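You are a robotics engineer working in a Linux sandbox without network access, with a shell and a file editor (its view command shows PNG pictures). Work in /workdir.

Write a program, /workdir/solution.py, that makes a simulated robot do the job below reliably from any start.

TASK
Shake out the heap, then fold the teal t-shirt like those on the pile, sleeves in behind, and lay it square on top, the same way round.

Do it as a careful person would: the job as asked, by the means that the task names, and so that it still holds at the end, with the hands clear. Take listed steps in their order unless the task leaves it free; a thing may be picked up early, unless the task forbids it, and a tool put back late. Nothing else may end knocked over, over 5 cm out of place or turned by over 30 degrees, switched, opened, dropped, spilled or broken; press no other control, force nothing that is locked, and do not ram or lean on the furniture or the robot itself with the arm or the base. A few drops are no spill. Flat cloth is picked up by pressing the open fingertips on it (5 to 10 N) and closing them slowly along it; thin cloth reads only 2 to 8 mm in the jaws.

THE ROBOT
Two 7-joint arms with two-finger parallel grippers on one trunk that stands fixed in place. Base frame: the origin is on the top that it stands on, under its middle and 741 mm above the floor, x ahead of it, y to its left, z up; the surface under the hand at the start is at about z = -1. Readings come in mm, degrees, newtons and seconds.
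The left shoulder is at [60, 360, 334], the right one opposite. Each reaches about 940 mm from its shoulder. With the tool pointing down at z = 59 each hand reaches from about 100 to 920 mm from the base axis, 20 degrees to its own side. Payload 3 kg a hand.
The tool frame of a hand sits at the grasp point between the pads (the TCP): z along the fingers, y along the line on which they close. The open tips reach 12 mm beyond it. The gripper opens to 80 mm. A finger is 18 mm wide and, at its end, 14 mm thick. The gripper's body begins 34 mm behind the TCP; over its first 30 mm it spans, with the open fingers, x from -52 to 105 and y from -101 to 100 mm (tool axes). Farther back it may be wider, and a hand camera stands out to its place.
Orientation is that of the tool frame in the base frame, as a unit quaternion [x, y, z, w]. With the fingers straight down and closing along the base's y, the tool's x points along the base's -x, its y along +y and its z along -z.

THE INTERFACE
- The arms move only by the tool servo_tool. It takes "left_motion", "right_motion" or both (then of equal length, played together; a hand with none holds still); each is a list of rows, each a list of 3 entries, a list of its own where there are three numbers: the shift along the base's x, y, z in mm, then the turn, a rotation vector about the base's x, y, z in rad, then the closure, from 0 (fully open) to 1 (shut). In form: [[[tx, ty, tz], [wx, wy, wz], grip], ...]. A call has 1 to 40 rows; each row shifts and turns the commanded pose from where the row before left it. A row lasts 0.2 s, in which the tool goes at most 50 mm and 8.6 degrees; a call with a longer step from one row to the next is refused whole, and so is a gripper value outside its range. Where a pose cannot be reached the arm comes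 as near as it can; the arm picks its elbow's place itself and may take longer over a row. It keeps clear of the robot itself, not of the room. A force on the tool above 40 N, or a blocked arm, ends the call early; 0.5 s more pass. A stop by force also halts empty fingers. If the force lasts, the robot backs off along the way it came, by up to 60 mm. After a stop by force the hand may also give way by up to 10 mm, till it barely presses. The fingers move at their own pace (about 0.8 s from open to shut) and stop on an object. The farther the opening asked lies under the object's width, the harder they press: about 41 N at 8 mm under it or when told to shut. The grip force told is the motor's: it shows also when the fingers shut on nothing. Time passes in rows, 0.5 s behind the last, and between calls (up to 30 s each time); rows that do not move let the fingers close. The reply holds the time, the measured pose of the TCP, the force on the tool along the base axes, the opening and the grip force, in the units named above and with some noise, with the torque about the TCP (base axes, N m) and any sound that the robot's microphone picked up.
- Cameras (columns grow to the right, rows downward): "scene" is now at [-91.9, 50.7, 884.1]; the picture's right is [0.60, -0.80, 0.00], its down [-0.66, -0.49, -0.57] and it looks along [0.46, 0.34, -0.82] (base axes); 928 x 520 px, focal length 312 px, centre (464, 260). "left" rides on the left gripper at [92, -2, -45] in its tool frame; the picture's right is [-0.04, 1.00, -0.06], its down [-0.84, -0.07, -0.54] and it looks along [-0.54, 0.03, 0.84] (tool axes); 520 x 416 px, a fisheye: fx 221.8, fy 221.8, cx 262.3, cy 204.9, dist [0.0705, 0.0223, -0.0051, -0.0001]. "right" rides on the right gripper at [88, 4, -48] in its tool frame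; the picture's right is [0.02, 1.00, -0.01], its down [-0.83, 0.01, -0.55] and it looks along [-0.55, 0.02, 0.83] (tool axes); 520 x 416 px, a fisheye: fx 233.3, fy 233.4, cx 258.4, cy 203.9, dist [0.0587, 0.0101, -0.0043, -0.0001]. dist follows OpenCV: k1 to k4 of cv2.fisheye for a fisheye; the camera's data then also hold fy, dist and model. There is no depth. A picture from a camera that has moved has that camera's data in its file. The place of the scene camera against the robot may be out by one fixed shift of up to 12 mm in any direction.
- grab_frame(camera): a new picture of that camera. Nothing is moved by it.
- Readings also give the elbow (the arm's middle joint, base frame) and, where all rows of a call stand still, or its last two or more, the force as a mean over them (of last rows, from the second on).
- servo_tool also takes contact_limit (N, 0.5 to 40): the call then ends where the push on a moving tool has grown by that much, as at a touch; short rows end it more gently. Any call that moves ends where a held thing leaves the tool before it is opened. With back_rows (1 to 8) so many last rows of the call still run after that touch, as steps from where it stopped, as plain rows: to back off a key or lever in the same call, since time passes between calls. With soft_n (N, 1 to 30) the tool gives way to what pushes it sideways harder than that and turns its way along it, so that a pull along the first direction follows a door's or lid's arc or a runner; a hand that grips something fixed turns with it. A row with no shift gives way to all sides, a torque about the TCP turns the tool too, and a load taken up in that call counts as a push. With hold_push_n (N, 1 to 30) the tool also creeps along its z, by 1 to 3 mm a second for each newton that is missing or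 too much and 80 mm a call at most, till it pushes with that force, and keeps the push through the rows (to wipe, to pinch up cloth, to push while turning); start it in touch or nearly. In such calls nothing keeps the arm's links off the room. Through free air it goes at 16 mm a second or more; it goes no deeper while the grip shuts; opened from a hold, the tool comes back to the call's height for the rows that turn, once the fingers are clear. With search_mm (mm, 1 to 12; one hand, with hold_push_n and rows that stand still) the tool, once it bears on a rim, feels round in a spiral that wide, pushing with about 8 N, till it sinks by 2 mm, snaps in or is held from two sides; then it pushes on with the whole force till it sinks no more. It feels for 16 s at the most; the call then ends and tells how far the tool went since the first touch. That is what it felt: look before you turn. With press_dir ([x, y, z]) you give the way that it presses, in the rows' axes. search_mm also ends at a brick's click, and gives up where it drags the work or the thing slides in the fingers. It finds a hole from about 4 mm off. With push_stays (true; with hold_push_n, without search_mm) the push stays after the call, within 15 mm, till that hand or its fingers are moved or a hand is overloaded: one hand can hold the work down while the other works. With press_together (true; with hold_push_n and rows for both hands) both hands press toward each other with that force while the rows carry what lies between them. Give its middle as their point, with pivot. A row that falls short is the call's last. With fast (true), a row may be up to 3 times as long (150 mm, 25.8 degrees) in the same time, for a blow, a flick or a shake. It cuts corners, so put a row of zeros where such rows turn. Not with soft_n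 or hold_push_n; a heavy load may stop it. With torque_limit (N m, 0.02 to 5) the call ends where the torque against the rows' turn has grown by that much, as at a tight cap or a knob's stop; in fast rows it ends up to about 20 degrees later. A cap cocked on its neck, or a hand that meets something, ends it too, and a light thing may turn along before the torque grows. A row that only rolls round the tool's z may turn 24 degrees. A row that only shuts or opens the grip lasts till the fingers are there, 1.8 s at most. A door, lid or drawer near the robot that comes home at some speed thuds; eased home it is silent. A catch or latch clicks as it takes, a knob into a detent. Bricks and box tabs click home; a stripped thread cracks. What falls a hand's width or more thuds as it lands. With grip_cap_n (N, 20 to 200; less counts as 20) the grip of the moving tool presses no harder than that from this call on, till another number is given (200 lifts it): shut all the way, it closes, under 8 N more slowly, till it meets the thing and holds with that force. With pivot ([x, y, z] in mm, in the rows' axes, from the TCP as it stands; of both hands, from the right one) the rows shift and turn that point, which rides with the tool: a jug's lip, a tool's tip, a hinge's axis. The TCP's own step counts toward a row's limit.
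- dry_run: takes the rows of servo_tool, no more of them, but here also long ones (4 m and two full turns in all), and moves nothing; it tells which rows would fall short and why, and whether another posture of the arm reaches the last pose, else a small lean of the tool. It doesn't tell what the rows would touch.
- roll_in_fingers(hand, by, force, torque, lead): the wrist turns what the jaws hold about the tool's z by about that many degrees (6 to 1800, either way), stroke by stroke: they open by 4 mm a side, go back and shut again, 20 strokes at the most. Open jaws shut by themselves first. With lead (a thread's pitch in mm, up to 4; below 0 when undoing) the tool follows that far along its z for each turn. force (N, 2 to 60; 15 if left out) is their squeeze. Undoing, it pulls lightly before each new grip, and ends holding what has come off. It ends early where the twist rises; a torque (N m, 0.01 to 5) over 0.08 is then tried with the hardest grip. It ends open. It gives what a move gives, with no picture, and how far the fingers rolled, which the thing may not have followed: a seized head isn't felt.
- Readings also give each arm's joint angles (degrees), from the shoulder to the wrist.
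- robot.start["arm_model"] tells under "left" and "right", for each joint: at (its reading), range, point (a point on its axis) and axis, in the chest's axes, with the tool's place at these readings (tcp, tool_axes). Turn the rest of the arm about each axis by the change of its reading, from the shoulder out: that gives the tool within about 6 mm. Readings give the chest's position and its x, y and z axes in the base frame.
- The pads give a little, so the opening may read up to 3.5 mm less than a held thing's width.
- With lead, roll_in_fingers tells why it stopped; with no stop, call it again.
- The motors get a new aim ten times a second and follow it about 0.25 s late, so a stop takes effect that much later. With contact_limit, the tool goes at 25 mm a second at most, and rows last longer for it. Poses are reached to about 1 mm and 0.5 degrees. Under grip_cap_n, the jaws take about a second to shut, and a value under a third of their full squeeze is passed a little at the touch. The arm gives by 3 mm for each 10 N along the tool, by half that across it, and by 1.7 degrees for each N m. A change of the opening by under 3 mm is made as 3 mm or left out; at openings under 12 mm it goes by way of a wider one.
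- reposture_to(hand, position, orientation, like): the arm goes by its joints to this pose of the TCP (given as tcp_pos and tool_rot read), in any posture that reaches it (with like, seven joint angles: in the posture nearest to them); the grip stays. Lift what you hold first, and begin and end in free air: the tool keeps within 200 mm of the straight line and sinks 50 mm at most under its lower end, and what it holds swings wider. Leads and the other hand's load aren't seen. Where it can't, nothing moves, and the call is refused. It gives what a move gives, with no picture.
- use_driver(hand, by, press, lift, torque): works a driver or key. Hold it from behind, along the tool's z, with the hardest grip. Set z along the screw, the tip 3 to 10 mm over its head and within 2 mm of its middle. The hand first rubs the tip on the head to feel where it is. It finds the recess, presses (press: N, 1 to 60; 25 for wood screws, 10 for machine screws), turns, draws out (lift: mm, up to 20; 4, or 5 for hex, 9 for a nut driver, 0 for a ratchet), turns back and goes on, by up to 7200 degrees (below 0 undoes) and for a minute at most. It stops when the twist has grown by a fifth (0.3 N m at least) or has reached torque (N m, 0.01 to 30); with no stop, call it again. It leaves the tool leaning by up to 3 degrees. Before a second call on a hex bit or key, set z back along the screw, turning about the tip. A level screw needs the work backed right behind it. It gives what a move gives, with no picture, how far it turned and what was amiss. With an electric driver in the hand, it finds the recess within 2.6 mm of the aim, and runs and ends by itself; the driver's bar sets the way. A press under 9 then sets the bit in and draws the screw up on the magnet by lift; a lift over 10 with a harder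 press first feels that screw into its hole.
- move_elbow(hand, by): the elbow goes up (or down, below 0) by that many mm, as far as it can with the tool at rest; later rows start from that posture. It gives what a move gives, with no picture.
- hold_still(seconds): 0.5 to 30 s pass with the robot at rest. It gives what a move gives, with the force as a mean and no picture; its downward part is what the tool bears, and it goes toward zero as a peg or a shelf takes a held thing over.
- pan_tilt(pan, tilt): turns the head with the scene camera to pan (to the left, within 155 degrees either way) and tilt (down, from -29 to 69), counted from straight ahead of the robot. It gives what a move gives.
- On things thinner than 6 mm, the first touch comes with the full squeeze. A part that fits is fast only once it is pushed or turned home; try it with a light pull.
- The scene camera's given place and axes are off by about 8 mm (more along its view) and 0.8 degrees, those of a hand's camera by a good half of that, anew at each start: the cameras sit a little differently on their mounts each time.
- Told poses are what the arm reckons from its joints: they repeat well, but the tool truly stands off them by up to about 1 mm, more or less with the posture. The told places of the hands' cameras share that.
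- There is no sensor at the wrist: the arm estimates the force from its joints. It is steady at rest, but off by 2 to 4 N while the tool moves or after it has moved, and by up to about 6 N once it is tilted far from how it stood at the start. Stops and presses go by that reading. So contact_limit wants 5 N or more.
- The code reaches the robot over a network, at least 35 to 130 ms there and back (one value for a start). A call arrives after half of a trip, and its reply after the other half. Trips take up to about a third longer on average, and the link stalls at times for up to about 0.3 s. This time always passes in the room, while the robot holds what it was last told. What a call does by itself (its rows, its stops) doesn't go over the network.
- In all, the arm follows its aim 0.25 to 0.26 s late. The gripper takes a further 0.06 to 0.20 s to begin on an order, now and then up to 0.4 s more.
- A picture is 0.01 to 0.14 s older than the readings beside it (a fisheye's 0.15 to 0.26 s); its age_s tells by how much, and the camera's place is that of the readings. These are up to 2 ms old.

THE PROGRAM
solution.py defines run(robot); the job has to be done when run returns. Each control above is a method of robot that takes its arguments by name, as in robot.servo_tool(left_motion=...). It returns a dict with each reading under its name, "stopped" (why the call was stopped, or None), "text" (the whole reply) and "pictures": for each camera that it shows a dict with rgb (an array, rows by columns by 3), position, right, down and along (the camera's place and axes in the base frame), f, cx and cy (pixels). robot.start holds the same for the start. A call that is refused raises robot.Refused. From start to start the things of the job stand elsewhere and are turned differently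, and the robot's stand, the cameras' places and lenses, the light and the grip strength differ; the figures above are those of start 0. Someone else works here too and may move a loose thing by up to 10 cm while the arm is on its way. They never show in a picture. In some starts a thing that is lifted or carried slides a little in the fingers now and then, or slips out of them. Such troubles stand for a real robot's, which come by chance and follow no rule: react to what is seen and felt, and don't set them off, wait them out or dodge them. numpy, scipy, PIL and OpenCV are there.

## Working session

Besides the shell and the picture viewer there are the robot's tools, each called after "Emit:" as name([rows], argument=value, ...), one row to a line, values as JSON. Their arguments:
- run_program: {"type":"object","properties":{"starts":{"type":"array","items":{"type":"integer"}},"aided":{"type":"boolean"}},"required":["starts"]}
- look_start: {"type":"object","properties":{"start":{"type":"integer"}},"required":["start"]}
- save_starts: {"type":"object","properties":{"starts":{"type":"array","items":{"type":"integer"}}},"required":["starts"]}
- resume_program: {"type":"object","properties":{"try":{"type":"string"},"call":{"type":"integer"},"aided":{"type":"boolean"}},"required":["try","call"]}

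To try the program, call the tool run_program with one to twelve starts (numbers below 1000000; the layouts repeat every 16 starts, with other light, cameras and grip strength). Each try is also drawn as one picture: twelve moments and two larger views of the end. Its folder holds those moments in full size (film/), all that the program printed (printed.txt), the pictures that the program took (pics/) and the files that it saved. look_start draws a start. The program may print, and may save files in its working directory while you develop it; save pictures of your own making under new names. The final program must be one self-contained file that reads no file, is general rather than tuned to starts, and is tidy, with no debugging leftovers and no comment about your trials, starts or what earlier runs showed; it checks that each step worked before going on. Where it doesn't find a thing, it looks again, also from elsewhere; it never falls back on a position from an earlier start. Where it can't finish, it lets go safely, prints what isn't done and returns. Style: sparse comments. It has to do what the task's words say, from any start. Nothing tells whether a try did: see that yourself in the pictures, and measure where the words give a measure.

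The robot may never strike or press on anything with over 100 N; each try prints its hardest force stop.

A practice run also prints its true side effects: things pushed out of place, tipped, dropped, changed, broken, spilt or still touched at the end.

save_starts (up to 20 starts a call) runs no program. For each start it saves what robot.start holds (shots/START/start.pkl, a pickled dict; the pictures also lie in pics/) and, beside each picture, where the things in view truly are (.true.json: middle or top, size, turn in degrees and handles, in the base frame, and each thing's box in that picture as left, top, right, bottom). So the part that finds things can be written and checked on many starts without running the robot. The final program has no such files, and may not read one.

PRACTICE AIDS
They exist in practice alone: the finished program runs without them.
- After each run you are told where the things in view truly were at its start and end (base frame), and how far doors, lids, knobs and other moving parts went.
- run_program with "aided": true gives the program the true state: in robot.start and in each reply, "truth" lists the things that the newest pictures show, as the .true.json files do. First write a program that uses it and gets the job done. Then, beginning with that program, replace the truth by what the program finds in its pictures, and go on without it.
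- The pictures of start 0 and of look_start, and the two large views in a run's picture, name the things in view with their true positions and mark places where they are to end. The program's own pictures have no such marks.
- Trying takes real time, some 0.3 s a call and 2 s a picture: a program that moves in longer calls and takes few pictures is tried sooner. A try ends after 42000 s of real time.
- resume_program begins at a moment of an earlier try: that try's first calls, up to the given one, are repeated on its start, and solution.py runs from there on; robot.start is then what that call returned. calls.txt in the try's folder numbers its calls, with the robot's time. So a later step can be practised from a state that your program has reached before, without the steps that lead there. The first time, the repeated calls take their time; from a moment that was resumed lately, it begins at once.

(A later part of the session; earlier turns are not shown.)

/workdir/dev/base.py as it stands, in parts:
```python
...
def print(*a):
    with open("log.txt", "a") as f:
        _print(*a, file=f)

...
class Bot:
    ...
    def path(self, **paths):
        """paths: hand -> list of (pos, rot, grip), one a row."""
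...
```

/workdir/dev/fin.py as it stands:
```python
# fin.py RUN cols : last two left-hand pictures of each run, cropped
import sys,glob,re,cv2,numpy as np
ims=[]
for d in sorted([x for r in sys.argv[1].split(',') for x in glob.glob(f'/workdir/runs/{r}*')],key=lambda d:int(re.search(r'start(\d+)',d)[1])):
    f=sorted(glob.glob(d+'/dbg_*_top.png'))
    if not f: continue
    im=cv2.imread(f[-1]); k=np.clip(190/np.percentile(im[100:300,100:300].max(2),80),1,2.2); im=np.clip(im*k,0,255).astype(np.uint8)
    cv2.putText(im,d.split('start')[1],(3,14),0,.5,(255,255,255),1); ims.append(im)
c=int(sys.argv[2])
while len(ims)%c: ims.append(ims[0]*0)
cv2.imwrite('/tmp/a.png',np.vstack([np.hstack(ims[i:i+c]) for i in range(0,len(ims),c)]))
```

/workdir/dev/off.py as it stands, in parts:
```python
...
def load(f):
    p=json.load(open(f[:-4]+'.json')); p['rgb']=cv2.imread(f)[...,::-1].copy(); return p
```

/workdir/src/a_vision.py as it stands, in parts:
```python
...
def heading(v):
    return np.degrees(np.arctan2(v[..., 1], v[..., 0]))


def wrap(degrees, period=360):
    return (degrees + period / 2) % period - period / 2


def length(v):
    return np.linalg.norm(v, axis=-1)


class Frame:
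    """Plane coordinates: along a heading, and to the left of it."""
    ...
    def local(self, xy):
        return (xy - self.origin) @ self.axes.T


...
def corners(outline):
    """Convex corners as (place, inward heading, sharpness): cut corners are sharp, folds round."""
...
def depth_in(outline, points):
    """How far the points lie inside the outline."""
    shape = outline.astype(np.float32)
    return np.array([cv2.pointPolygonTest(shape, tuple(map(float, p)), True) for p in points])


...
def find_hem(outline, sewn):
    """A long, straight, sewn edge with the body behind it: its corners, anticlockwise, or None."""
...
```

```bash
cd /workdir && sed -n 308,468p src/c_job.py
```

```text
    def fetch(self, xy):
        """Brings the shirt to the work place by one pinch; over the mat it may slide."""
        arms = self.arms
        hand = "left" if xy[1] > -60 else "right"
        self.park(other(hand))
        p, turn, gap = self.grip_pose(hand, xy, bearing(hand, xy))
        self.travel(hand, self.hover(hand, (p, turn, gap), 150))
        on_mat = depth_in(self.mat, [xy]) > 10
        if not on_mat:
            arms.go({hand: [(p + (0, 0, 70), turn, gap)]})
            arms.go({hand: [(p, turn, gap)]}, step=2, contact_limit=6)
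            p = arms.place(hand)
        self.pinch({hand: ((p, turn, gap), None)}, above=30)
        self.bring(hand, 60 if on_mat and xy[1] > self.work.origin[1] + 150 else 480)

    def pick_corners(self, outline):
        """Two sharp corners far apart on the mat, and not a pair that was of no use."""
        tips = [c for c in corners(outline) if depth_in(self.mat, [c[0] + 24 * unit(c[1])]) > -10]
        pairs = []
        for a, b in permutations(tips, 2):
            apart = a[0] - b[0]
            reach = [length(c[0] - SHOULDER[h]) for h, c in zip(HANDS, (a, b))]
            if length(apart) > 200 and apart[1] > 0 and 140 < min(reach) <= max(reach) < 850:
                if not count_in(self.laid, (a[0], b[0])) and count_in(self.tried, (a[0], b[0])) < 3:
                    pairs.append((length(apart) + 2 * (a[2] + b[2]), a, b))
        return dict(zip(HANDS, max(pairs, key=lambda pair: pair[0])[1:])) if pairs else None

    def check_corner(self, hand, outline, corner):
        """Looks from close by whether the cloth still lies as it was seen."""
        if any(length(corner - p) < 15 for p in self.doubted):
            return
        plan = Plan(self.arms.picture(hand), self.table + 4, corner, 42)
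        depth, seen = depth_in(outline, plan.xy[::3, ::3].reshape(-1, 2)), (plan.teal | plan.pink)[::3, ::3].ravel()
        note("check", 100 * np.mean(seen[depth > 8]), 100 * np.mean(seen[depth < -14]))  # DBG
        if np.mean(seen[depth > 8]) < 0.4 or np.mean(seen[depth < -14]) > 0.4:
            self.doubted.append(corner)
            raise Setback("the shirt has moved")

    def take_corners(self, tips, outline):
        spots = {h: c[0] + 24 * unit(c[1]) for h, c in tips.items()}
        apart = spots["left"] - spots["right"]
        across = heading(apart)
        note("corners", spots["left"], spots["right"])  # DBG
        grips = {h: self.grip_pose(h, spots[h], across - turn) for h, turn in zip(HANDS, (135, 45))}
        away = SHOULDER["left"] + 310 * unit(max(bearing("left", spots["left"]), 12))
        self.travel("left", self.pose("left", away, 320, bearing("left", away)))
        self.travel("right", self.hover("right", grips["right"], 150))
        self.check_corner("right", outline, tips["right"][0])
        self.pinch({"right": (grips["right"], tips["right"][1])}, above=150)
        if length(apart) < 300:  # the right hand makes room
            reach = spots["right"] - SHOULDER["right"]
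            back = np.clip(240 - length(apart), 0, 25) * unit(across) + reach * max(1 - 790 / length(reach), 0)
            self.arms.go({"right": [self.pose("right", spots["right"] - back, 60, across, -25)]}, step=20)
        self.pinch({"left": (grips["left"], None)}, above=150, creep=-20 * unit(across))

    def shake_out(self):
        """Shakes the shirt by the held corners and draws it out on the mat."""
        arms = self.arms
        half = self.hang(430, 140, True)
        far = Frame(self.work.origin, self.wall.angle)
        start = min(self.farthest(far, half, -10), 100)
        end = max(self.nearest(self.work, half, 185), -290)
        there = self.abreast(far, half, (start - 30, 400, -10), (start, 330, -10), (start, 310, -10))
        back = self.abreast(self.work, half, (start - 200, 110, 0), (end + 40, 80, 0), (end, 30, 0))
        arms.go({h: there[h] + back[h] for h in HANDS}, step=40)
        self.laid, self.tried = [[self.work.world(end, side * (half + 20)) for side in (1, -1)]], []
        arms.go({h: [arms.shifted(h, gap=46)] for h in HANDS})
        self.rise(*HANDS)

    def free_hem(self):
        """Shakes the shirt out until its hem lies free; gives the hem and the outline."""
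        for _ in range(6):
            outline, hem = self.find_shirt()
            if outline is None:
                self.pinch_top(np.clip(self.inspect()[1] + 25, -20, 60))
                self.bring("left", 480)
                continue
            tips = self.pick_corners(outline)
            if dbg.var("mess", 0) and not hasattr(self, "mat_"): tips = None; self.mat_ = self.mat; self.mat = self.mat * 0  # DBG
            if hem and count_in(self.tried, hem) < 2:
                self.tried.append(hem)
                return hem, outline
            if tips:
                self.tried.append([c[0] for c in tips.values()])
                self.take_corners(tips, outline)
                self.shake_out()
            else:
                tip = max(corners(outline), key=lambda c: c[2] - 0.2 * length(c[0] - self.work.world(-130, -100)))
                self.fetch(tip[0] + 24 * unit(tip[1]))
                self.mat = getattr(self, "mat_", self.mat)  # DBG
        raise Setback("the hem did not come free")

    # ---- folding

    def print_shows(self, frame, along, height):
        """Whether the side of the hanging shirt that faces the robot is its front."""
        pic = self.arms.picture("scene")
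        across, down = np.mgrid[-60:60:5, 190:330:5].reshape(2, -1)
        u, v = project(pic, np.c_[frame.world(along + 0 * across, across), self.table + height - down])
        pink = ndimage.map_coordinates(tints(pic["rgb"])[2], [v, u], order=0)
        note("pink", float(pink.mean() * 100))  # DBG
        return pink.mean() > 0.06

    def draw(self, half, stops, aside=0.0):
        """Moves the held hem through stops (along, height), the fingers leaning out near the wall."""
        frame = Frame(self.work.world(0, aside), self.work.angle)
        stops = [(a, z, -20 * np.clip((a + 60) / 80, 0, 1)) for a, z in stops]
        self.arms.go(self.abreast(frame, half, *stops), step=35)

    def lay_out(self, half, start, height, way):
        """Lays the hanging shirt flat, raises the hem again and looks at the rest."""
        near, far = self.nearest(self.work, half, 195), self.farthest(self.work, half, -20)
        last = np.clip(start + way * (height + 30), near, far)
        short = max(height + 10 - abs(last - start), 0)
        self.draw(half, [(start + 80 * way, height - 10), (last - 45 * way, 85 + short), (last, 24 + 1.2 * short)])
        self.arms.picture("scene")  # DBG
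        fold = max(last - 135 + short / 2, -50) if way > 0 else -190
        self.draw(half, [(np.clip(fold + 95 * way, near, far), 190)])
        self.arms.go(self.abreast(self.work, half, (fold + 30 * way, 205, 0), yaw=85), step=35)
        frame = Frame(self.work.world(fold, 0), self.work.angle + 90 + 90 * way)
        necks, sleeves = [], []
        for hand, side in zip(HANDS, (-way, way)):
            plan = Plan(self.arms.picture(hand), self.table + 4, frame.world(150, 0), 330)
            dbg.show("collar", plan)  # DBG
            if not plan.cloths:
                raise Setback("the shirt was not seen")
            local = frame.local(plan.outline(plan.cloths[0]))
            along, across = frame.local(plan.xy[plan.pink]).T
            face_up = np.sum((along > 0) & (np.abs(across) < 80)) * RES ** 2 > 1000
            if dbg.var("full", 0) == 2: face_up = False  # DBG
            neck, flat = find_neck(local)
            necks.append(neck if flat and not face_up else None)
            sleeves.append(np.max(side * local[local[:, 0] > 40, 1], initial=0))
        note("collar", fold, necks, np.array(sleeves))  # DBG
        necks = [n for n in necks if n is not None]
        if not necks:
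            return fold, None, 0
        along, across = np.mean(necks, 0)
        return fold, fold - way * along, min(sleeves + across * np.array([way, -way]))

    def fold_hem(self):
        """Spreads the shirt face down by its hem and brings the hem up to the collar."""
        hem, outline = self.free_hem()
        arms, work = self.arms, self.work
        left, right = sorted(hem, key=lambda c: -c[1])
        body = Frame((left + right) / 2, heading(hem[1] - hem[0]) + 90)
        across = heading(left - right)
        insets = [15 * body.axes[0] - 22 * s * unit(across) for s in (1, -1)]
        self.park("left")
        self.pinch({h: (self.grip_pose(h, c + inset, across - turn), heading(inset))
                    for h, c, inset, turn in zip(HANDS, (left, right), insets, (180, 0))})
        here, aside = work.local(body.origin)
        half, way, collar = max(self.span(), 134), 1, None
        if dbg.var("full", 0): aside = 999  # DBG
        if abs(wrap(body.angle - work.angle - 180)) < 30 and abs(aside) < 90:
            depth = min(body.local(outline)[np.abs(body.local(outline)[:, 1]) < 80, 0].max() - 35, 280)
            foot = max(here + 8 - 0.85 * depth, self.nearest(work, half, 195))
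            self.draw(half, [(here - 22, 40)], aside)
            self.draw(half, [(foot - 20, depth), (foot - 15, 300)])
            fold, collar, sleeve = self.lay_out(half, foot - 20, 300, 1)
```

```bash
cd /workdir && cat src/a_vision.py; cat dev/vars.json
```

```text
"""Shake out a teal t-shirt, fold it like those on the pile and lay it on top."""
import re
from contextlib import suppress
from itertools import permutations

import cv2
import numpy as np
from scipy import ndimage
from scipy.spatial.transform import Rotation as Rot
import sys; sys.path.insert(0, "/workdir/dev"); import dbg  # DBG
def note(*a): open("log.txt", "a").write(" ".join(str(np.round(x, 1).tolist()) if isinstance(x, (np.ndarray, float, np.floating)) else str(x) for x in a) + "\n")  # DBG

HANDS = ("left", "right")
SHOULDER = {"left": np.array([60.0, 360.0]), "right": np.array([60.0, -360.0])}
RES = 1.5  # mm to a pixel in plan views
PRINT = 120.0  # diameter of the print on the chest


class Setback(Exception):
    """A step did not work out and may be tried again."""


class Rumpled(Setback):
    """The shirt has to be spread out anew."""


def unit(degrees):
    return np.array([np.cos(np.radians(degrees)), np.sin(np.radians(degrees))])


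def heading(v):
    return np.degrees(np.arctan2(v[..., 1], v[..., 0]))


def wrap(degrees, period=360):
    return (degrees + period / 2) % period - period / 2


def length(v):
    return np.linalg.norm(v, axis=-1)


class Frame:
    """Plane coordinates: along a heading, and to the left of it."""

    def __init__(self, origin, angle):
        self.origin, self.angle = np.array(origin, float), float(angle)
        self.axes = np.array([unit(angle), unit(angle + 90)])

    def world(self, along, across):
        return self.origin + np.stack([along, across], -1) @ self.axes

    def local(self, xy):
        return (xy - self.origin) @ self.axes.T


# ---------------------------------------------------------------- seeing

def project(pic, points):
    d = points - np.array(pic["position"])
    x, y, z = (d @ np.array(pic[k]) for k in ("right", "down", "along"))
    r = np.hypot(x, y) + 1e-9
    t = np.arctan2(r, z)
    if pic.get("model") == "fisheye":
        off = t * (1 + sum(k * t ** (2 * i + 2) for i, k in enumerate(pic["dist"])))
    else:
        off = np.tan(t)
    off = np.where(t < 1.15, off, 20) / r
    return pic["cx"] + pic["f"] * off * x, pic["cy"] + pic.get("fy", pic["f"]) * off * y


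def tints(rgb):
    """How strongly green to blue the pixels are, how blue, and which are pink."""
    r, g, b = cv2.GaussianBlur(rgb.astype(np.float32), (0, 0), 1).transpose(2, 0, 1)
    top = np.maximum(g, b)
    hue = (b - g) / np.maximum(top - r, 4)
    cool = (top - r) / (top + 4) * ((hue > -1.6) & (hue < 0.6))
    return cool, hue, (r > 1.25 * g + 8) & (b > 1.12 * g + 6)


def teal_band(rgb):
    """The shirt is the bluer of the picture's two cool colours; the other is the mat."""
    cool, hue, _ = tints(rgb)
    keep = ndimage.binary_erosion(cool > 0.24, iterations=3) & (rgb[..., 1] > 25)
    if keep.sum() < 500:
        raise Setback("the camera shows neither mat nor shirt")
    order = np.argsort(hue[keep])
    hue, cool = hue[keep][order], cool[keep][order]
    n = np.arange(1, len(hue))
    k = np.argmax(np.cumsum(hue - hue.mean())[:-1] ** 2 / (n * (len(hue) - n))) + 1
    mat, shirt = np.median(hue[:k]), np.median(hue[k:])
    return mat + max(0.58 * (shirt - mat), 0.09), shirt + 0.3, 0.5 * np.median(cool[k:])


def disc(mm):
    n = 2 * int(mm / RES / 2) + 1
    return cv2.getStructuringElement(cv2.MORPH_ELLIPSE, (n, n))


def opened(mask, mm):
    return cv2.morphologyEx(mask.astype(np.uint8), cv2.MORPH_OPEN, disc(mm)) > 0


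def closed(mask, mm):
    return cv2.morphologyEx(mask.astype(np.uint8), cv2.MORPH_CLOSE, disc(mm)) > 0


def blobs(mask, least):
    """Connected parts of at least that many square mm, the largest first."""
    labels, _ = ndimage.label(mask)
    areas = np.bincount(labels.ravel())[1:] * RES ** 2
    return [labels == i + 1 for i in np.argsort(-areas) if areas[i] >= least]


class Plan:
    """A picture laid out on a level plane, with the cloth marked."""

    def __init__(self, pic, z, centre, half):
        steps = np.arange(-half, half, RES)
        self.xy = np.stack(np.meshgrid(steps + centre[0], steps + centre[1], indexing="ij"), -1)
        u, v = project(pic, np.dstack([self.xy, np.full(self.xy.shape[:2], z)]))
        rgb = np.ascontiguousarray(pic["rgb"])
        self.rgb = cv2.remap(rgb, u.astype(np.float32), v.astype(np.float32), cv2.INTER_CUBIC)
        cool, hue, pink = tints(self.rgb)
        low, high, strong = teal_band(rgb)
        self.mat = (cool > 0.15) & (hue <= low)
        self.teal = opened((cool > strong) & (hue > low) & (hue < high), 4)
        self.pink = opened(pink, 10)
        cloth = np.any([self.pink] + blobs(self.teal, 300), 0)
        for patch in blobs(self.pink, 800):
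            around = ndimage.distance_transform_edt(~patch) * RES < 60
            cloth |= closed(cloth, 100) & around & ~self.mat
        parts = blobs(ndimage.binary_fill_holes(closed(cloth, 7)), 6000)
        self.cloths = [p for p in parts if self.teal[p].mean() > 0.35]

    def outline(self, mask):
        """The blob's edge, anticlockwise, with a point at each mm."""
        rings, _ = cv2.findContours(mask.astype(np.uint8), cv2.RETR_EXTERNAL, cv2.CHAIN_APPROX_NONE)
        ring = max(rings, key=len)[:, 0]
        points = ndimage.gaussian_filter1d(self.xy[ring[:, 1], ring[:, 0]], 1.2, axis=0, mode="wrap")
        if cv2.contourArea(points.astype(np.float32), True) < 0:
            points = points[::-1]
        run = np.r_[0, np.cumsum(length(np.diff(points, axis=0)))]
        return np.stack([np.interp(np.arange(run[-1]), run, c) for c in points.T], -1)

    def sewn(self, outline):
        """Where a dark line of stitches runs beside the edge, as along the hem and the cuffs."""
        edge = ndimage.gaussian_filter1d(outline, 6, axis=0, mode="wrap")
        inward = unit(heading(np.roll(edge, -8, 0) - np.roll(edge, 8, 0)) + 90).T
        points = (np.array([edge + d * inward for d in range(5, 25)]) - self.xy[0, 0]) / RES
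        strip = ndimage.map_coordinates(np.log(self.rgb[..., 1:].mean(2) + 5), points.transpose(2, 0, 1), order=1)
        strip = ndimage.gaussian_filter1d(strip, 6, mode="wrap")
        return np.max(np.minimum(strip[:-10], strip[10:]) - strip[5:-5], 0) > 0.035


def turning(outline, span):
    ahead, behind = np.roll(outline, -span, 0) - outline, outline - np.roll(outline, span, 0)
    return wrap(heading(ahead) - heading(behind)), heading(ahead - behind)


def corners(outline):
    """Convex corners as (place, inward heading, sharpness): cut corners are sharp, folds round."""
    near, _ = turning(outline, 9)
    wide, inward = turning(outline, 22)
    sharp = np.minimum(np.minimum(near - 0.5 * np.maximum(wide - near - 8, 0), wide - 15), 55)
    both = near + wide
    peaks = (both == ndimage.maximum_filter1d(both, 35, mode="wrap")) & (wide > 28)
    return [(outline[i], inward[i], sharp[i]) for i in np.flatnonzero(peaks)]


def count_in(pairs, pair):
    return sum(all(length(np.array(old) - c).min() < 90 for c in pair) for old in pairs)


def depth_in(outline, points):
    """How far the points lie inside the outline."""
    shape = outline.astype(np.float32)
    return np.array([cv2.pointPolygonTest(shape, tuple(map(float, p)), True) for p in points])


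def straight_edge(points, facing, spread):
    """The outward heading and the offset of the line that most points lie on."""
    best = (0, facing, 0.0)
    for angle in np.arange(facing - spread, facing + spread + 0.1, 1.0):
        d = np.sort(points @ unit(angle))
        count = np.searchsorted(d, d + 7) - np.arange(len(d))
        if count.max() > best[0]:
            best = (count.max(), angle, d[count.argmax()] + 3.5)
    on = points[np.abs(points @ unit(best[1]) - best[2]) < 6]
    normal = np.linalg.svd(on - on.mean(0), full_matrices=False)[2][1]
    angle = facing + wrap(heading(normal) - facing, 180)
    return angle, on.mean(0) @ unit(angle)


def find_mat(plan, least=100000):
    mats = blobs(closed(opened(plan.mat | plan.teal, 10), 20), least)
    return plan.outline(mats[0]) if mats else None


def find_hem(outline, sewn):
    """A long, straight, sewn edge with the body behind it: its corners, anticlockwise, or None."""
    found, best = None, 0
    k = np.linspace(0, 1, 20)
    for a, b in permutations([c[0] for c in corners(outline) if c[2] > 8], 2):
        width, frame = length(b - a), Frame(a, heading(b - a))
        along, deep = frame.local(outline).T
        if not 240 < width < 360 or deep.max() < 230:
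            continue
        rim = np.vstack([frame.world(width * k, 0 * k), frame.world(8 * k, 155 * k),
                         frame.world(width - 8 * k, 155 * k)])
        off = np.abs(depth_in(outline, rim))
        square = np.mean(off < 30) - off.mean() / 400 - abs(width - 315) / 600
        seam = np.mean(sewn[(along >= 0) & (along <= width) & (np.abs(deep) < 30)])
        sides = [along[(np.abs(along - end) < 30) & (np.abs(deep - 22) < 12)] for end in (0, width)]
        edges = [deep[(np.abs(along - end) < 16) & (np.abs(deep) < 30)] for end in (26, width - 26)]
        if square > max(best, 0.86) and seam > 0.5 and all(map(len, sides + edges)):
            found, best = [frame.world(np.median(s), np.median(e)) for s, e in zip(sides, edges)], square
        elif square > best and seam > 0.7 and np.mean(off[:20] < 18) > 0.8 and deep.max() > 258:
            found, best = [a, b], min(square, 0.86)
    return found


def find_neck(local):
    """The middle of the collar ahead, and whether it lies flat: two points with a notch between."""
    along, across = local.T
    points = np.array([local[np.argmax(np.where(np.abs(across - 52 * s) < 40, along, -np.inf))] for s in (1, -1)])
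    tip, middle = points[:, 0].min(), points[:, 1].mean()
    notch, collar = (along[(along > tip - 60) & (np.abs(across - middle) < half)] for half in (12, 62))
    if not len(notch):
        raise Rumpled("the collar was not seen")
    skew, apart = np.abs(points[0] - points[1])
    return np.array([collar.mean(), middle]), skew < 20 and 62 < apart < 118 and notch.mean() < tip - 2


def box_of(outline, angle):
    """A frame at the middle of a folded shirt, its collar ahead, with its length and width."""
    middle = outline.mean(0)
    edges = []
    for turn in (90, 180, 270):
        facing = angle + turn
        side = outline[(outline - middle) @ unit(facing) > 30]
        edges.append(straight_edge(side, facing, 15)[0] - turn)
    frame = Frame(middle, np.mean(edges))
    along, across = frame.local(outline).T
    left, right = (np.median(across[(np.abs(along) < 60) & (across * s > 0)]) for s in (1, -1))
    fold = np.median(along[(np.abs(across) < 55) & (along < 0)])
    collar = np.mean(along[(np.abs(across) < 62) & (along > 0)])
    return Frame(frame.world((fold + collar) / 2, (left + right) / 2), frame.angle), collar - fold, left - right


def find_pile(plan):
    """The square teal thing with a whole print; the collar is at the end away from the print."""
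    for mask in plan.cloths:
        outline = plan.outline(mask)
        middle, sides, angle = cv2.minAreaRect(outline.astype(np.float32))
        if not 130 < min(sides) <= max(sides) < 300 or mask.sum() * RES ** 2 < 0.82 * np.prod(sides):
            continue
        if (plan.pink & mask).sum() * RES ** 2 < 1500:
            continue
        away = heading(middle - plan.xy[opened(mask & ~plan.teal, 20)].mean(0))
        angle += 90 * (sides[1] > sides[0])
        return box_of(outline, away + wrap(angle - away, 180))
    return None


def find_print(plan):
    """The middle of the round print that shows the most of itself, and how much that is."""
    art = opened(np.any(plan.cloths, 0) & ~plan.teal, 12).astype(np.float32)
    inner, outer = (cv2.filter2D(art - plan.teal, -1, disc(d).astype(np.float32)) for d in (PRINT, PRINT + 24))
    middle = plan.xy.reshape(-1, 2)[np.argmax(2 * inner - outer)]
    return middle, art[length(plan.xy - middle) < PRINT / 2].mean()


def level_of(pics, xy, heights):
    """The height at which two pictures agree best about the points."""
    greys = [pic["rgb"].astype(np.float32).mean(2) for pic in pics]
    details = [np.tanh(cv2.GaussianBlur(g, (0, 0), 1) - cv2.GaussianBlur(g, (0, 0), 3)) for g in greys]

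    def agreement(z):
        points = np.c_[xy, np.full(len(xy), z)]
        return np.corrcoef([ndimage.map_coordinates(detail, project(pic, points)[::-1], order=1)
                            for detail, pic in zip(details, pics)])[0, 1]
    return max(heights, key=agreement)
{"setbacks": [6], "limit": 8400, "again": [195], "slip": {"188": ["draw_taut<hang", 1, "left"], "189": ["draw_taut<hang", 1, "right"], "190": ["draw<fold_hem", 2, "left"], "191": ["lay_out<fold_hem", 1, "right"], "192": ["stack<run", 1, "left"], "193": ["lay_on_pile<stack", 2, "left"], "194": ["rise<hang", 1, "right"], "196": ["hang<shake_out", 2, "left"], "197": ["lay_over<fold_second_side", 1, "left"], "198": ["lay_over<fold_first_side", 1, "left"]}}
```

```bash
cd /workdir && sed -n 290,310p src/c_job.py; ls | tail -20; ls runs 2>/dev/null | tail; cat dev/st.py; cat dev/showhem.py; cat dev/mkhem.py
```

```text
        arms.go(self.abreast(self.work, half - 2, *beats), step=140, fast=True)
        return half

    def trail(self, hand, height):
        """Carries the held cloth at that height to the work place and draws it out across it."""
        self.rise(hand, by=height - self.arms.place(hand)[2])
        side = 1 if hand == "left" else -1
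        stops = [(self.work.world(-130, 70 + side * across), min(z, height))
                 for across, z in ((130, height), (130, 330), (-110, 90), (-170, 35))]
        way = [self.pose(hand, xy, z, bearing(hand, xy)) for xy, z in stops]
        self.travel(hand, way[0])
        self.arms.go({hand: way[1:]})

    def bring(self, hand, height):
        self.trail(hand, height)
        self.laid, self.tried = [], []
        self.arms.go({hand: [self.arms.shifted(hand, gap=46)]})
        self.rise(hand)

    def fetch(self, xy):
        """Brings the shirt to the work place by one pinch; over the mat it may slide."""
dev
pics
runs
shots
solution.py
src
src_061
src_065
src_066
src_077
src_079
src_083
start0
093_start189
093_start190
093_start191
093_start192
093_start193
093_start194
093_start195
093_start196
093_start197
093_start198
# st.py RUNS : final statistics from truth
import sys,glob,re,numpy as np
rows=[]
for d in sorted([x for r in sys.argv[1].split(',') for x in glob.glob(f'/workdir/runs/{r}*')],key=lambda d:int(re.search(r'start(\d+)',d)[1])):
    L=open(d+'/log.txt').read().splitlines()
    P=[l for l in L if l.startswith('print')]
    if not P: continue
    t=[l for l in L if l.startswith('   truth')][-1]
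    c=np.array(re.findall(r'\((-?\d+),(-?\d+),(-?\d+)\)',t),float)
    k=c[:4]; o=k[k[:,1]>0]; i=k[k[:,1]<0]; f=k[k[:,0]<0]; n=k[k[:,0]>0]
    if not (len(o) and len(i) and len(f)): continue
    pt=float([l for l in L if l.startswith('pile ')][-1].split()[-1]); tab=float([l for l in L if l.startswith('survey')][-1].split()[1])
    c1=float([l for l in L if l.startswith('crease')][-1].split()[1]); pk=float([l for l in L if l.startswith('packet')][-1].split()[-1])
    mid=(o[:,1].mean()+i[:,1].mean())/2
    rows.append([int(d.split('start')[1]),c1,pk,float(P[0].split()[2]),o[:,1].mean()-i[:,1].mean(),np.ptp(k[:,1]),o[:,1].max(),i[:,1].min(),f[:,0].min(),c[8,0],c[8,1],c[8,1]-mid,np.degrees(np.arctan2(n[:,1].mean()-f[:,1].mean(),200)),float(t.split('top')[1].split()[0])-pt-tab,float(P[-1].split()[4])])
print('start    c1    pk first  wmean  wmax outer inner  fold neckx necky  nrel  turn thick shown')
R=np.array(rows)
for r in (list(R) if len(sys.argv)>2 else [])+[R.mean(0),R.std(0),R.min(0),R.max(0)]: print(' '.join('%5.0f'%x for x in r))
import sys,os,pickle; sys.path.insert(0,'/workdir/dev')
from off import *
R=pickle.load(open('/tmp/hems.pkl','rb')); C=pickle.load(open('/tmp/cands.pkl','rb'))
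old=lambda cs:max([c for c in cs if c['w']>255 and c['depth']>=230 and c['sharp']>8 and c['shape']>.86],key=lambda c:c['shape'],default=None)
def tile(r,c,w=190):
    im=cv2.imdecode(r[3],1); im=np.clip(im*np.clip(170/np.percentile(im[...,1],90),1,2.5),0,255).astype('u1')
    P=lambda p:tuple(int(v) for v in ((r[4]-p)/1.5)[::-1])
    for p in r[1][r[2]]: cv2.circle(im,P(p),1,(0,255,255),-1)
    if c:
        for p in (c['a'],c['b']): cv2.circle(im,P(p),7,(0,0,255),2)
    im=cv2.resize(cv2.getRectSubPix(im,(380,380),P((r[1].min(0)+r[1].max(0))/2)),(w,w),interpolation=cv2.INTER_AREA)
    cv2.putText(im,r[0].split('/')[3].replace('start','')+':'+r[0].split('/')[-1].split('_')[0],(2,12),0,.4,(255,255,255))
    if c: cv2.putText(im,'w%d s%d sh%d d%d'%(c['w'],c['sewn'],100*c['shape'],c['depth']),(2,w-4),0,.4,(255,255,255))
    return im
def sheet(ims,c=10):
    while len(ims)%c: ims.append(ims[0]*0)
    cv2.imwrite('/tmp/a.png',np.vstack([np.hstack(ims[i:i+c]) for i in range(0,len(ims),c)]))
if __name__=='__main__':
    ims=[tile(r,old(cs)) for r,cs in zip(R,C) if old(cs) and old(cs)['sewn']<280]
    while len(ims)%10: ims.append(ims[0]*0)
    for r,cs in zip(R,C):
        c=max([c for c in cs if c['depth']>=240],key=lambda c:c['sewn'],default=None)
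        if not old(cs) and c and c['sewn']>=195: ims.append(tile(r,c))
    sheet(ims[:60])
import sys,os,pickle; sys.path.insert(0,'/workdir/dev')
from off import *
from multiprocessing import Pool
def one(f):
    try:
        p=json.load(open(f[:-4]+'.json'))
        if p['position'][2]<400 or length(np.array(p['position'][:2])-(350,50))>40 or int(os.path.basename(f).split('_')[0])<42: return
        pl=Plan(load(f),p['position'][2]-428,(400,100),450)
        m=min(pl.cloths,key=lambda m:length(pl.xy[m].mean(0)-(350,50)))
        if length(pl.xy[m].mean(0)-(350,50))>200: return
        o=pl.outline(m)
        return f,o,pl.sewn(o),cv2.imencode('.jpg',pl.rgb[::-1,::-1,::-1])[1],pl.xy[-1,-1]
    except Exception as e: return
fs=[f for d in sorted(glob.glob('/workdir/runs/*')) if int(os.path.basename(d)[:3])>=55 for f in sorted(glob.glob(d+'/pics/*_right.png'))]
cv2.setNumThreads(1)
R=[r for r in Pool(4).map(one,fs,8) if r]
pickle.dump(R,open('/tmp/hems.pkl','wb')); print(len(fs),len(R))
```

```bash
cd /workdir && for d in runs/0[6-9]*; do if [ -f $d/log.txt ]; then echo -n "$(basename $d | sed 's/start//'):$(grep -c '^corners' $d/log.txt)/$(grep -c '^collar' $d/log.txt)/$(grep -c '^SETBACK' $d/log.txt) "; fi; done; echo; ls /tmp/hems.pkl /tmp/cands.pkl; cat dev/off.py | head -30
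```

```text
060_56:1/1/0 060_57:1/1/0 060_58:1/1/0 060_59:1/1/0 060_60:1/1/0 060_61:1/1/0 060_62:1/1/0 060_63:1/1/0 060_64:1/1/0 060_65:1/1/0 060_66:1/1/0 060_67:1/1/0 062_69:0/0/0 062_72:0/0/0 062_73:0/0/0 062_74:0/0/0 062_75:0/0/0 062_76:0/0/0 062_77:0/0/0 062_78:0/0/0 062_79:0/0/0 062_80:0/0/0 062_81:0/0/0 062_82:0/0/0 063_68:1/1/0 063_70:1/1/0 063_71:2/1/1 063_83:1/1/0 063_84:4/3/4 063_85:4/6/4 063_86:4/5/1 063_87:1/1/0 063_88:1/1/0 063_89:1/1/0 063_90:1/1/0 063_91:1/1/0 064_80:0/0/0 065_100:1/1/0 065_101:1/1/0 065_102:1/1/0 065_103:1/1/0 065_92:1/1/0 065_93:1/1/0 065_94:1/1/0 065_95:4/6/4 065_96:2/1/0 065_97:1/1/0 065_98:1/1/0 065_99:1/1/0 066_104:1/1/1 066_105:1/1/1 066_106:1/1/0 066_107:1/1/1 066_108:1/1/0 066_109:1/1/1 066_110:1/1/1 066_111:1/1/1 067_110:0/0/0 068_110:0/0/0 069_110:0/0/0 070_110:0/0/0 071_110:0/0/0 072_110:0/0/0 073_108:0/0/0 074_110:0/0/0 075_108:0/0/0 076_14:0/0/0 076_30:0/0/0 076_46:0/0/0 076_62:0/0/0 077_112:1/1/0 077_113:1/1/0 077_114:1/1/0 077_115:1/1/0 077_116:1/1/0 077_117:1/1/0 077_118:1/1/0 077_119:1/1/0 077_120:1/1/0 077_121:1/1/0 077_123:1/1/0 077_126:1/1/0 078_102:1/1/0 078_119:1/1/0 078_122:1/1/0 078_124:1/1/0 078_125:1/1/0 078_127:1/1/0 078_129:1/2/1 078_132:1/1/0 078_135:1/0/1 079_110:0/0/0 081_141:3/4/1 082_147:1/1/0 082_148:1/1/0 082_149:1/1/0 082_150:1/1/0 082_152:1/1/0 082_153:1/1/0 082_154:1/1/0 082_155:1/1/0 082_156:1/1/0 082_157:1/1/0 082_158:1/1/0 082_159:1/1/0 084_161:0/0/0 085_163:0/0/0 086_161:0/0/0 087_161:0/0/0 088_176:1/1/0 088_177:1/1/0 088_178:1/1/0 088_179:1/1/0 088_180:1/1/0 088_181:1/1/0 088_182:1/1/0 088_183:1/1/0 088_184:1/1/0 088_185:1/1/0 088_186:1/1/0 088_187:2/0/2 089_184:0/0/0 090_184:0/0/0 091_184:0/0/0 092_184:0/0/0 093_187:1/1/0 093_188:1/0/6 093_189:1/1/1 093_190:1/0/6 093_191:8/2/2 093_192:4/2/2 093_193:8/3/6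 093_194:5/5/3 093_195:11/8/4 093_196:3/1/1 093_197:15/8/5 093_198:1/1/0 
/tmp/cands.pkl
/tmp/hems.pkl
import sys,json,glob,cv2,numpy as np
sys.path.insert(0,'/workdir')
from solution import *
def load(f):
    p=json.load(open(f[:-4]+'.json')); p['rgb']=cv2.imread(f)[...,::-1].copy(); return p
```

```bash
cd /workdir && python3 dev/st.py 088,082 all; python3 dev/fin.py 088 4
```

```text
start    c1    pk first  wmean  wmax outer inner  fold neckx necky  nrel  turn thick shown
  147    74   164   -46   160   162    82   -80  -116    92    -5    -6     0    26    95
  148    87   172   -63   168   179    80   -99  -115    94   -16   -10    -3    26    96
  149    88   168   -56   171   174    76   -98  -118    90   -29   -19    -1    29    93
  150    74   175   -68   174   180   101   -79  -112    92     3   -11    -2    30    99
  152    68   168   -34   160   162    77   -85  -109   103    -7    -2    -0    22    97
  153    86   165   -48   165   167    72   -95  -112    95   -24   -14     1    25    95
  154    74   161   -44   163   173    85   -88  -111   101    -1     0     3    28    97
  155    78   174   -52   178   191    88  -103  -118    93   -13    -6    -4    26    90
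  156    79   165   -66   167   188    99   -89  -110    92   -14   -23    -6    31    94
  157    77   171   -30   164   175    84   -91  -116    96     0     6     3    27    97
  158    65   167   -16   158   164    72   -92  -111    84   -17    -6    -2    34    94
  159    72   173   -36   169   185    85  -100  -110    99    -9    -6    -5    28    97
  176    82   166   -54   169   171    76   -95  -120    98   -20   -12    -1    27    96
  177    75   165   -45   171   180    91   -89  -107    97     9    10     1    27    97
  178    80   161   -60   178   186    99   -87  -111    98     1    -6    -2    28    94
  179    82   149   -40   162   178    86   -92  -109    96   -22   -18    -4    25    95
  180    71   167   -20   166   183    89   -94  -114    98    13    17     5    29    98
  181    74   164   -34   154   172    86   -86  -110    94   -13   -14    -5    33    86
  182    77   163   -56   157   164    93   -71  -121    89    12     0     2    27    99
  183    93   177   -95   178   196    99   -97  -112    98   -25   -30    -5    26    98
  184    73   164     4   154   158    88   -70  -100    98   -14   -21    -1    26    81
  185    74   181   -34   158   164    80   -84  -109    98    -7    -3    -2    31    97
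  186    77   167   -38   168   177    84   -93  -119    95    -8    -3    -2    26    99
  166    77   167   -45   166   175    86   -89  -113    95    -9    -8    -1    28    95
   14     6     6    20     7    10     8     8     5     4    11    11     3     3     4
  147    65   149   -95   154   158    72  -103  -121    84   -29   -30    -6    22    81
  186    93   181     4   178   196   101   -70  -100   103    13    17     5    34    99
```

View /tmp/a.png

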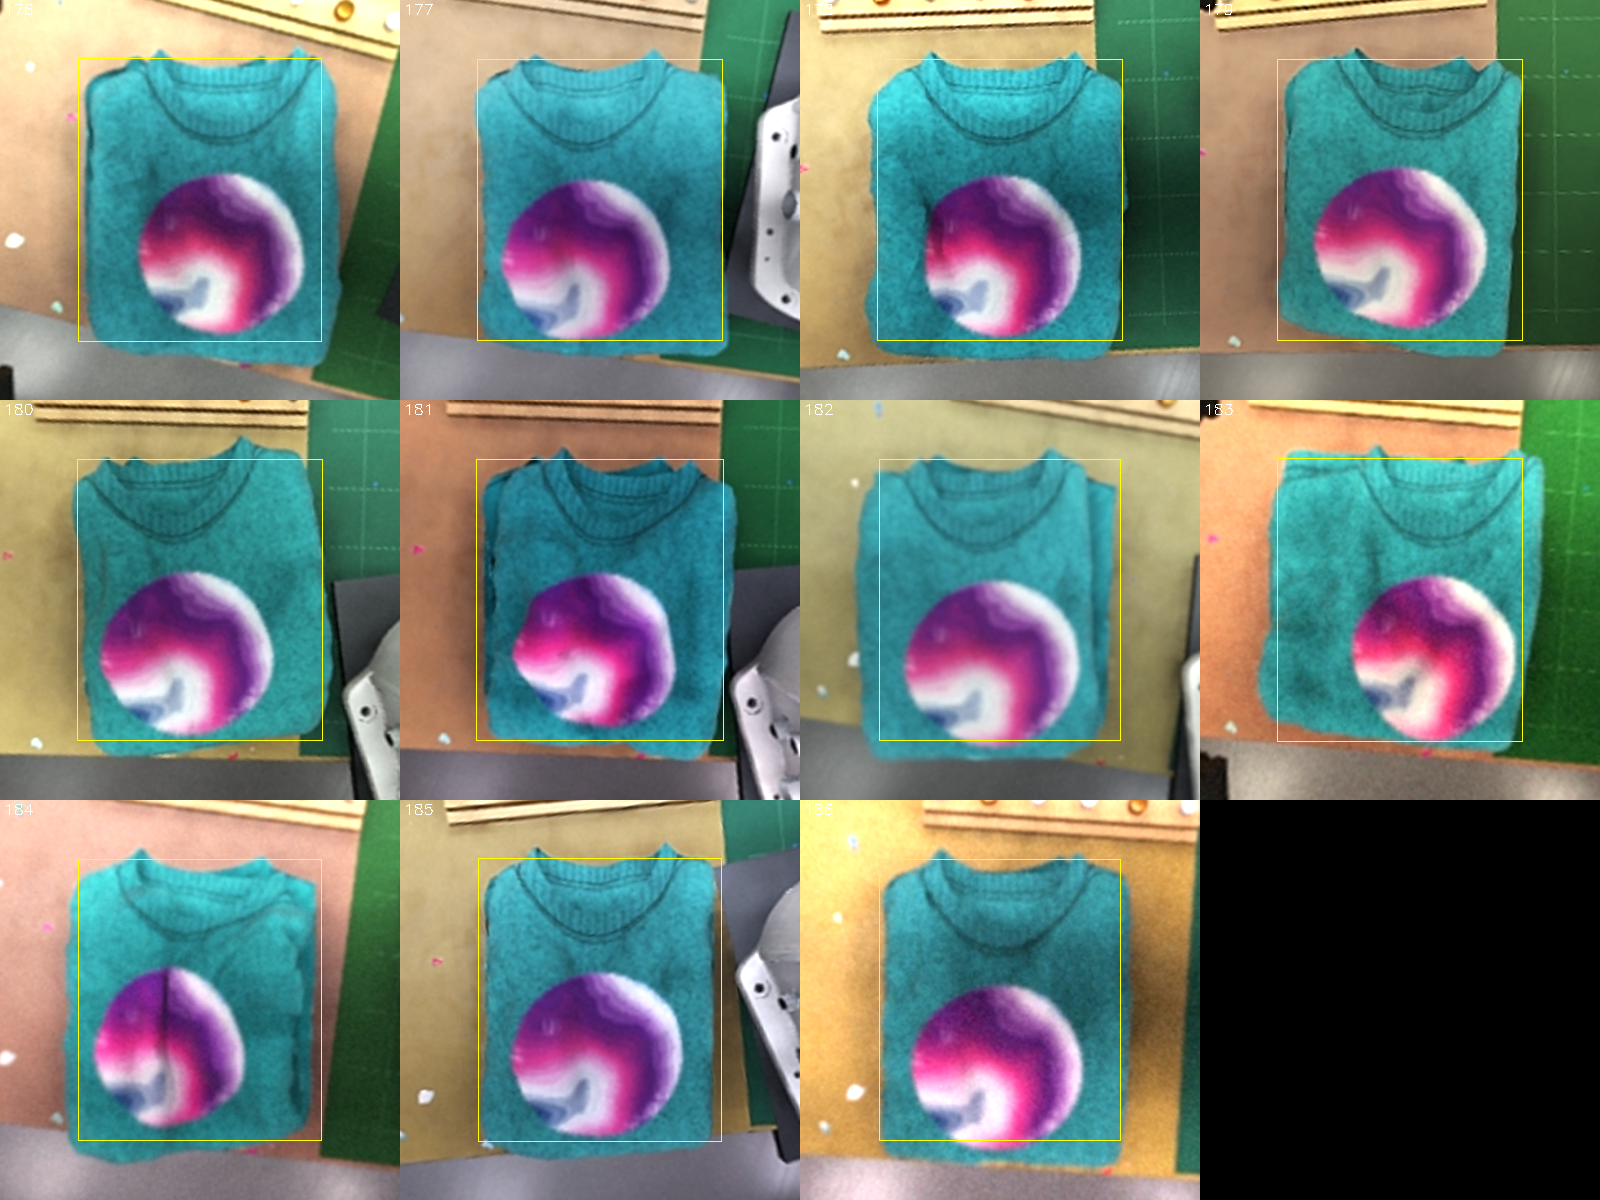

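```bash
cd /workdir && for s in 189 191 192 193 194 195 196 197; do echo "== $s"; grep -E '^(collar|pink|taut|corners|SETBACK|halved)' runs/093_start$s/log.txt | sed -E 's/array//g; s/ +/ /g; s/([0-9])\.[0-9]+/\1/g; s/Traceback.*//' | awk '/^taut/{t=$2; next} {if(t){printf "t%s ", t; t=""}; if($1=="corners") printf "C "; else printf "%s | ", substr($0,1,70)}'; echo; done
```

```text
== 189
C SETBACK the cloth slipped out of the fingers  | pink 25 | collar -190 [([214, -28]), ([219, -15])] [172, 237] | halved [306, 34] -1 neck [223, -17] 211 body 330 [90, -218] | 
== 191
C t197 SETBACK the cloth slipped out of the fingers  | C t209 C t226 C t245 C t222 C t159 C t243 SETBACK the hem did not come free  | C t217 collar -50 [None, None] [233, 213] | pink 0 | collar -50 [([193, -20]), ([194, -31])] [214, 177] | halved [472, 42] 175 neck [216, -16] 210 body 329 [148, -198] | 
== 192
C t200 collar -25 [([212, 2]), ([223, -23])] [232, 229] | halved [492, 116] 183 neck [225, -1] 211 body 332 [110, -230] | SETBACK the cloth slipped out of the fingers  | SETBACK the folded shirt is not in the fingers  | C t145 C t213 C t239 collar -10 [([203, -10]), ([215, -39])] [250, 218] | halved [512, 117] 185 neck [220, -29] 211 body 332 [111, -245] | 
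== 193
C t202 collar -50 [([197, -17]), ([195, -34 ])] [242, 217] | halved [469, 84] 181 neck [217, 11] 208 body 373 [91, -220] | SETBACK the cloth slipped out of the fingers  | SETBACK the folded shirt is not in the fingers  | C t196 collar -39 [None, None] [158, 218] | pink 2 | SETBACK an arm fell short of its pose  | C t212 C t243 C t217 C t237 collar -33 [None, None] [233, 250] | pink 2 | SETBACK an arm fell short of its pose  | C t169 C t216 SETBACK an arm fell short of its pose  | SETBACK an arm fell short of its pose  | 
== 194
C SETBACK the cloth slipped out of the fingers  | C t186 collar -46 [None, None] [219, 148] | pink 13 | collar -190 [None, ([229, 11])] [167, 211] | pink 27 | collar -190 [None, None] [169, 214] | t123 SETBACK the collar and sleeves did not lie flat  | C SETBACK the shirt has moved  | C t237 C t222 collar -50 [None, None] [215, 212] | pink 30 | collar -190 [([227, -9]), ([235, 17])] [229, 207] | halved [312, 52] 0 neck [229, 0] 212 body 328 [157, -227] | 
== 195
C t209 collar -50 [([209, -3]), ([213, -17])] [242, 229] | halved [471, 50] 178 neck [225, -1] 212 body 333 [126, -238] | SETBACK forced  | C t176 pink 0 | collar -50 [None, None] [128, 175] | pink 0 | collar -50 [([214, -21]), ([219, -38])] [192, 184] | t145 SETBACK the collar and sleeves did not lie flat  | C t242 C t229 C t249 C t240 pink 0 | collar -50 [None, None] [178, 160] | pink 0 | collar -50 [None, None] [175, 175] | t135 SETBACK the collar and sleeves did not lie flat  | C t241 C t242 C t228 pink 0 | collar -50 [None, None] [158, 149] | pink 0 | collar -50 [None, None] [153, 144] | t131 SETBACK the collar and sleeves did not lie flat  | C t222 C t239 collar -25 [([219, 9]), ([225, -27])] [246, 233] | halved [487, 43] 176 neck [223, 1] 212 body 335 [130, -248] | 
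== 196
C t212 SETBACK the cloth slipped out of the fingers  | C t167 C t236 pink 0 | collar -50 [([188, 22]), ([178, -18])] [192, 185] | halved [480, 31] 178 neck [207, -11] 211 body 312 [140, -197] | 
== 197
C t213 collar -50 [([200, 27]), ([187, 12])] [223, 238] | halved [472, 20] 175 neck [217, 13] 211 body 323 [121, -230] | SETBACK the cloth slipped out of the fingers  | SETBACK the first side did not fold over  | C t150 C t144 C t183 C t191 pink 1 | collar -44 [None, None] [132, 82] | pink 2 | collar -44 [None, None] [143, 85] | t198 SETBACK the collar and sleeves did not lie flat  | C t225 collar -50 [None, None] [216, 219] | pink 26 | collar -190 [([221, 20]), ([216, 29])] [155, 196] | pink 25 | collar -190 [([223, 22]), ([218, 29])] [144, 196] | t143 SETBACK the collar and sleeves did not lie flat  | C t252 C t241 C t246 C t217 C t248 C t213 SETBACK the hem did not come free  | C t252 C t181 C t199 collar -49 [None, None] [216, 205] | pink 0 | collar -50 [([206, -15]), ([190, -39])] [220, 166] | halved [466, 41] 176 neck [213, -20] 210 body 325 [143, -189] | 
```

```bash
cd /workdir && cat dev/sq.py; python3 dev/sq.py 093_start194,093_start195 9 190 0
```

```text
import cv2,numpy as np,glob,sys,re
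ims=[]; w=int(sys.argv[3]); c=int(sys.argv[2])
for r in sys.argv[1].split(','):
    fs=sorted(glob.glob(f'/workdir/runs/{r}/dbg_*_shirt.png')+glob.glob(f'/workdir/runs/{r}/dbg_*_halved.png'),key=lambda f:int(re.search(r'dbg_(\d+)',f)[1]))
    for f in fs[int(sys.argv[4]):]:
        im=cv2.resize(cv2.imread(f),(w,w),interpolation=cv2.INTER_AREA); im=np.clip(im*np.clip(170/np.percentile(im[...,1],90),1,2.5),0,255).astype('u1')
        cv2.putText(im,r[-3:]+':'+re.search(r'dbg_(\d+)',f)[1],(3,12),0,.42,(255,255,255)); ims.append(im)
while len(ims)%c: ims.append(ims[0]*0)
cv2.imwrite('/tmp/a.png',np.vstack([np.hstack(ims[i:i+c]) for i in range(0,len(ims),c)]))
```

View /tmp/a.png

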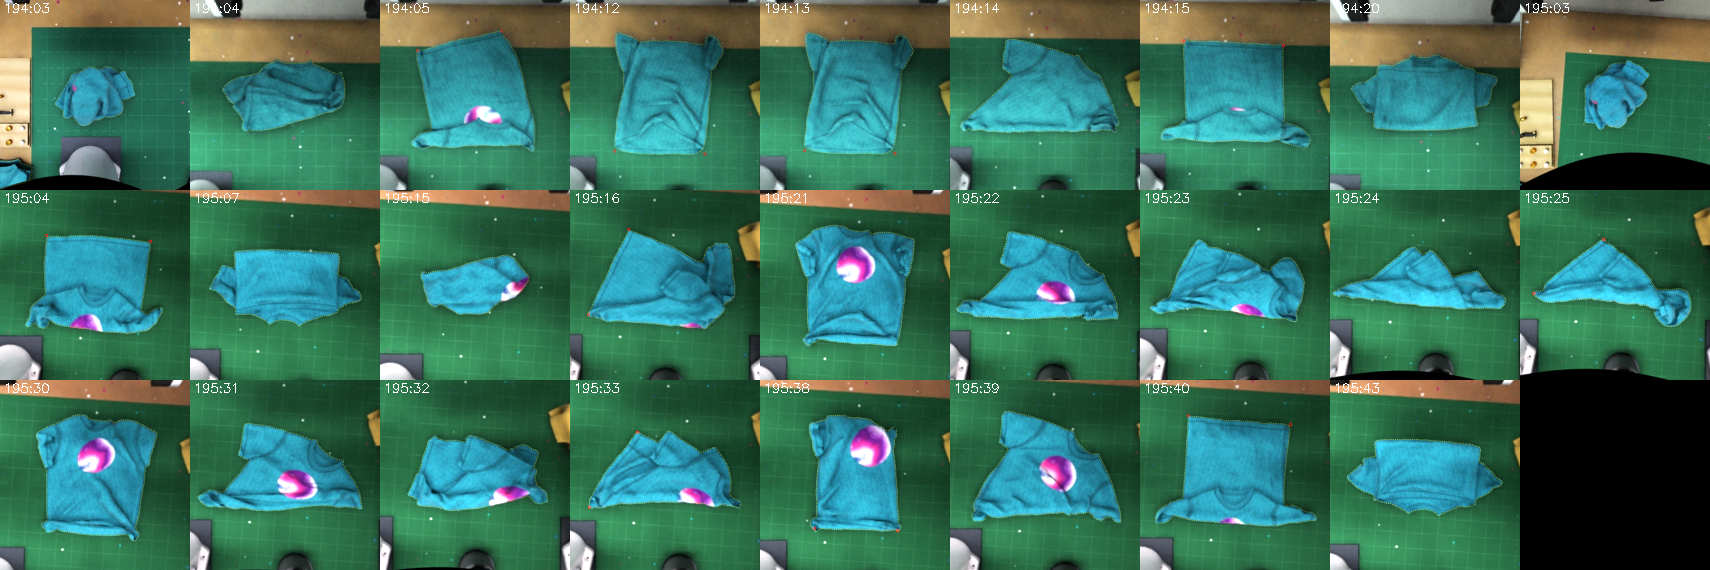

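```bash
cd /workdir && time python3 dev/mkhem.py && cat > dev/pick.py <<'E'
import sys,os,pickle; sys.path.insert(0,'/workdir/dev')
from off import *
R=pickle.load(open('/tmp/hems.pkl','rb'))
def pairs(o):
    tips=corners(o); x0=o[:,0].min()
    for a,b in permutations(tips,2):
        ap=a[0]-b[0]
        if length(ap)>200 and ap[1]>0 and not (a[0][0]<x0+60 and b[0][0]<x0+60): yield a,b
def base(o,a,b): return length(a[0]-b[0])+2*(a[2]+b[2])
def new(o,a,b):
    f=Frame(b[0],heading(a[0]-b[0])); d=f.local(o)[:,1]
    beyond=min(d.max(),-d.min())
    notch=-depth_in(o,np.linspace(a[0],b[0],12)[1:-1]).min()
    return base(o,a,b)-2*max(beyond-70,0)-4*max(notch-5,0)
def tile(r,w=200):
    im=cv2.imdecode(r[3],1); im=np.clip(im*np.clip(170/np.percentile(im[...,1],90),1,2.5),0,255).astype('u1')
    P=lambda p:tuple(int(v) for v in ((r[4]-p)/1.5)[::-1]); o=r[1]
    for p in o[r[2]]: cv2.circle(im,P(p),1,(0,255,255),-1)
    ps=list(pairs(o))
    for fn,col,t in ((base,(0,0,255),5),(new,(255,255,255),2)):
        if ps:
            a,b=max(ps,key=lambda p:fn(o,*p)); cv2.line(im,P(a[0]),P(b[0]),col,t)
    im=cv2.resize(cv2.getRectSubPix(im,(420,420),P((o.min(0)+o.max(0))/2)),(w,w),interpolation=cv2.INTER_AREA)
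    cv2.putText(im,r[0].split('/')[3].replace('start','')+':'+r[0].split('/')[-1].split('_')[0],(2,12),0,.4,(255,255,255))
    return im
def std(r):
    h=find_hem(r[1],r[2]); return h is not None and abs(wrap(heading(h[1]-h[0])-90))<30
if __name__=='__main__':
    S=[r for r in R if not std(r) and np.ptp(r[1][:,1])>330 and r[1][:,0].min()<310 and not (np.ptp(r[1][:,0])<260 and cv2.contourArea(r[1].astype('f4'))>72000)]
    print(len(S)); pickle.dump(S,open('/tmp/S.pkl','wb'))
    k=int(sys.argv[1]); ims=[tile(r) for r in S[k:k+54]]
    while len(ims)%9: ims.append(ims[0]*0)
    cv2.imwrite('/tmp/a.png',np.vstack([np.hstack(ims[i:i+9]) for i in range(0,len(ims),9)]))
E
python3 dev/pick.py 0
```

```text
1870 708
194
real	0m29.547s
user	0m54.879s
sys	0m3.160s
```

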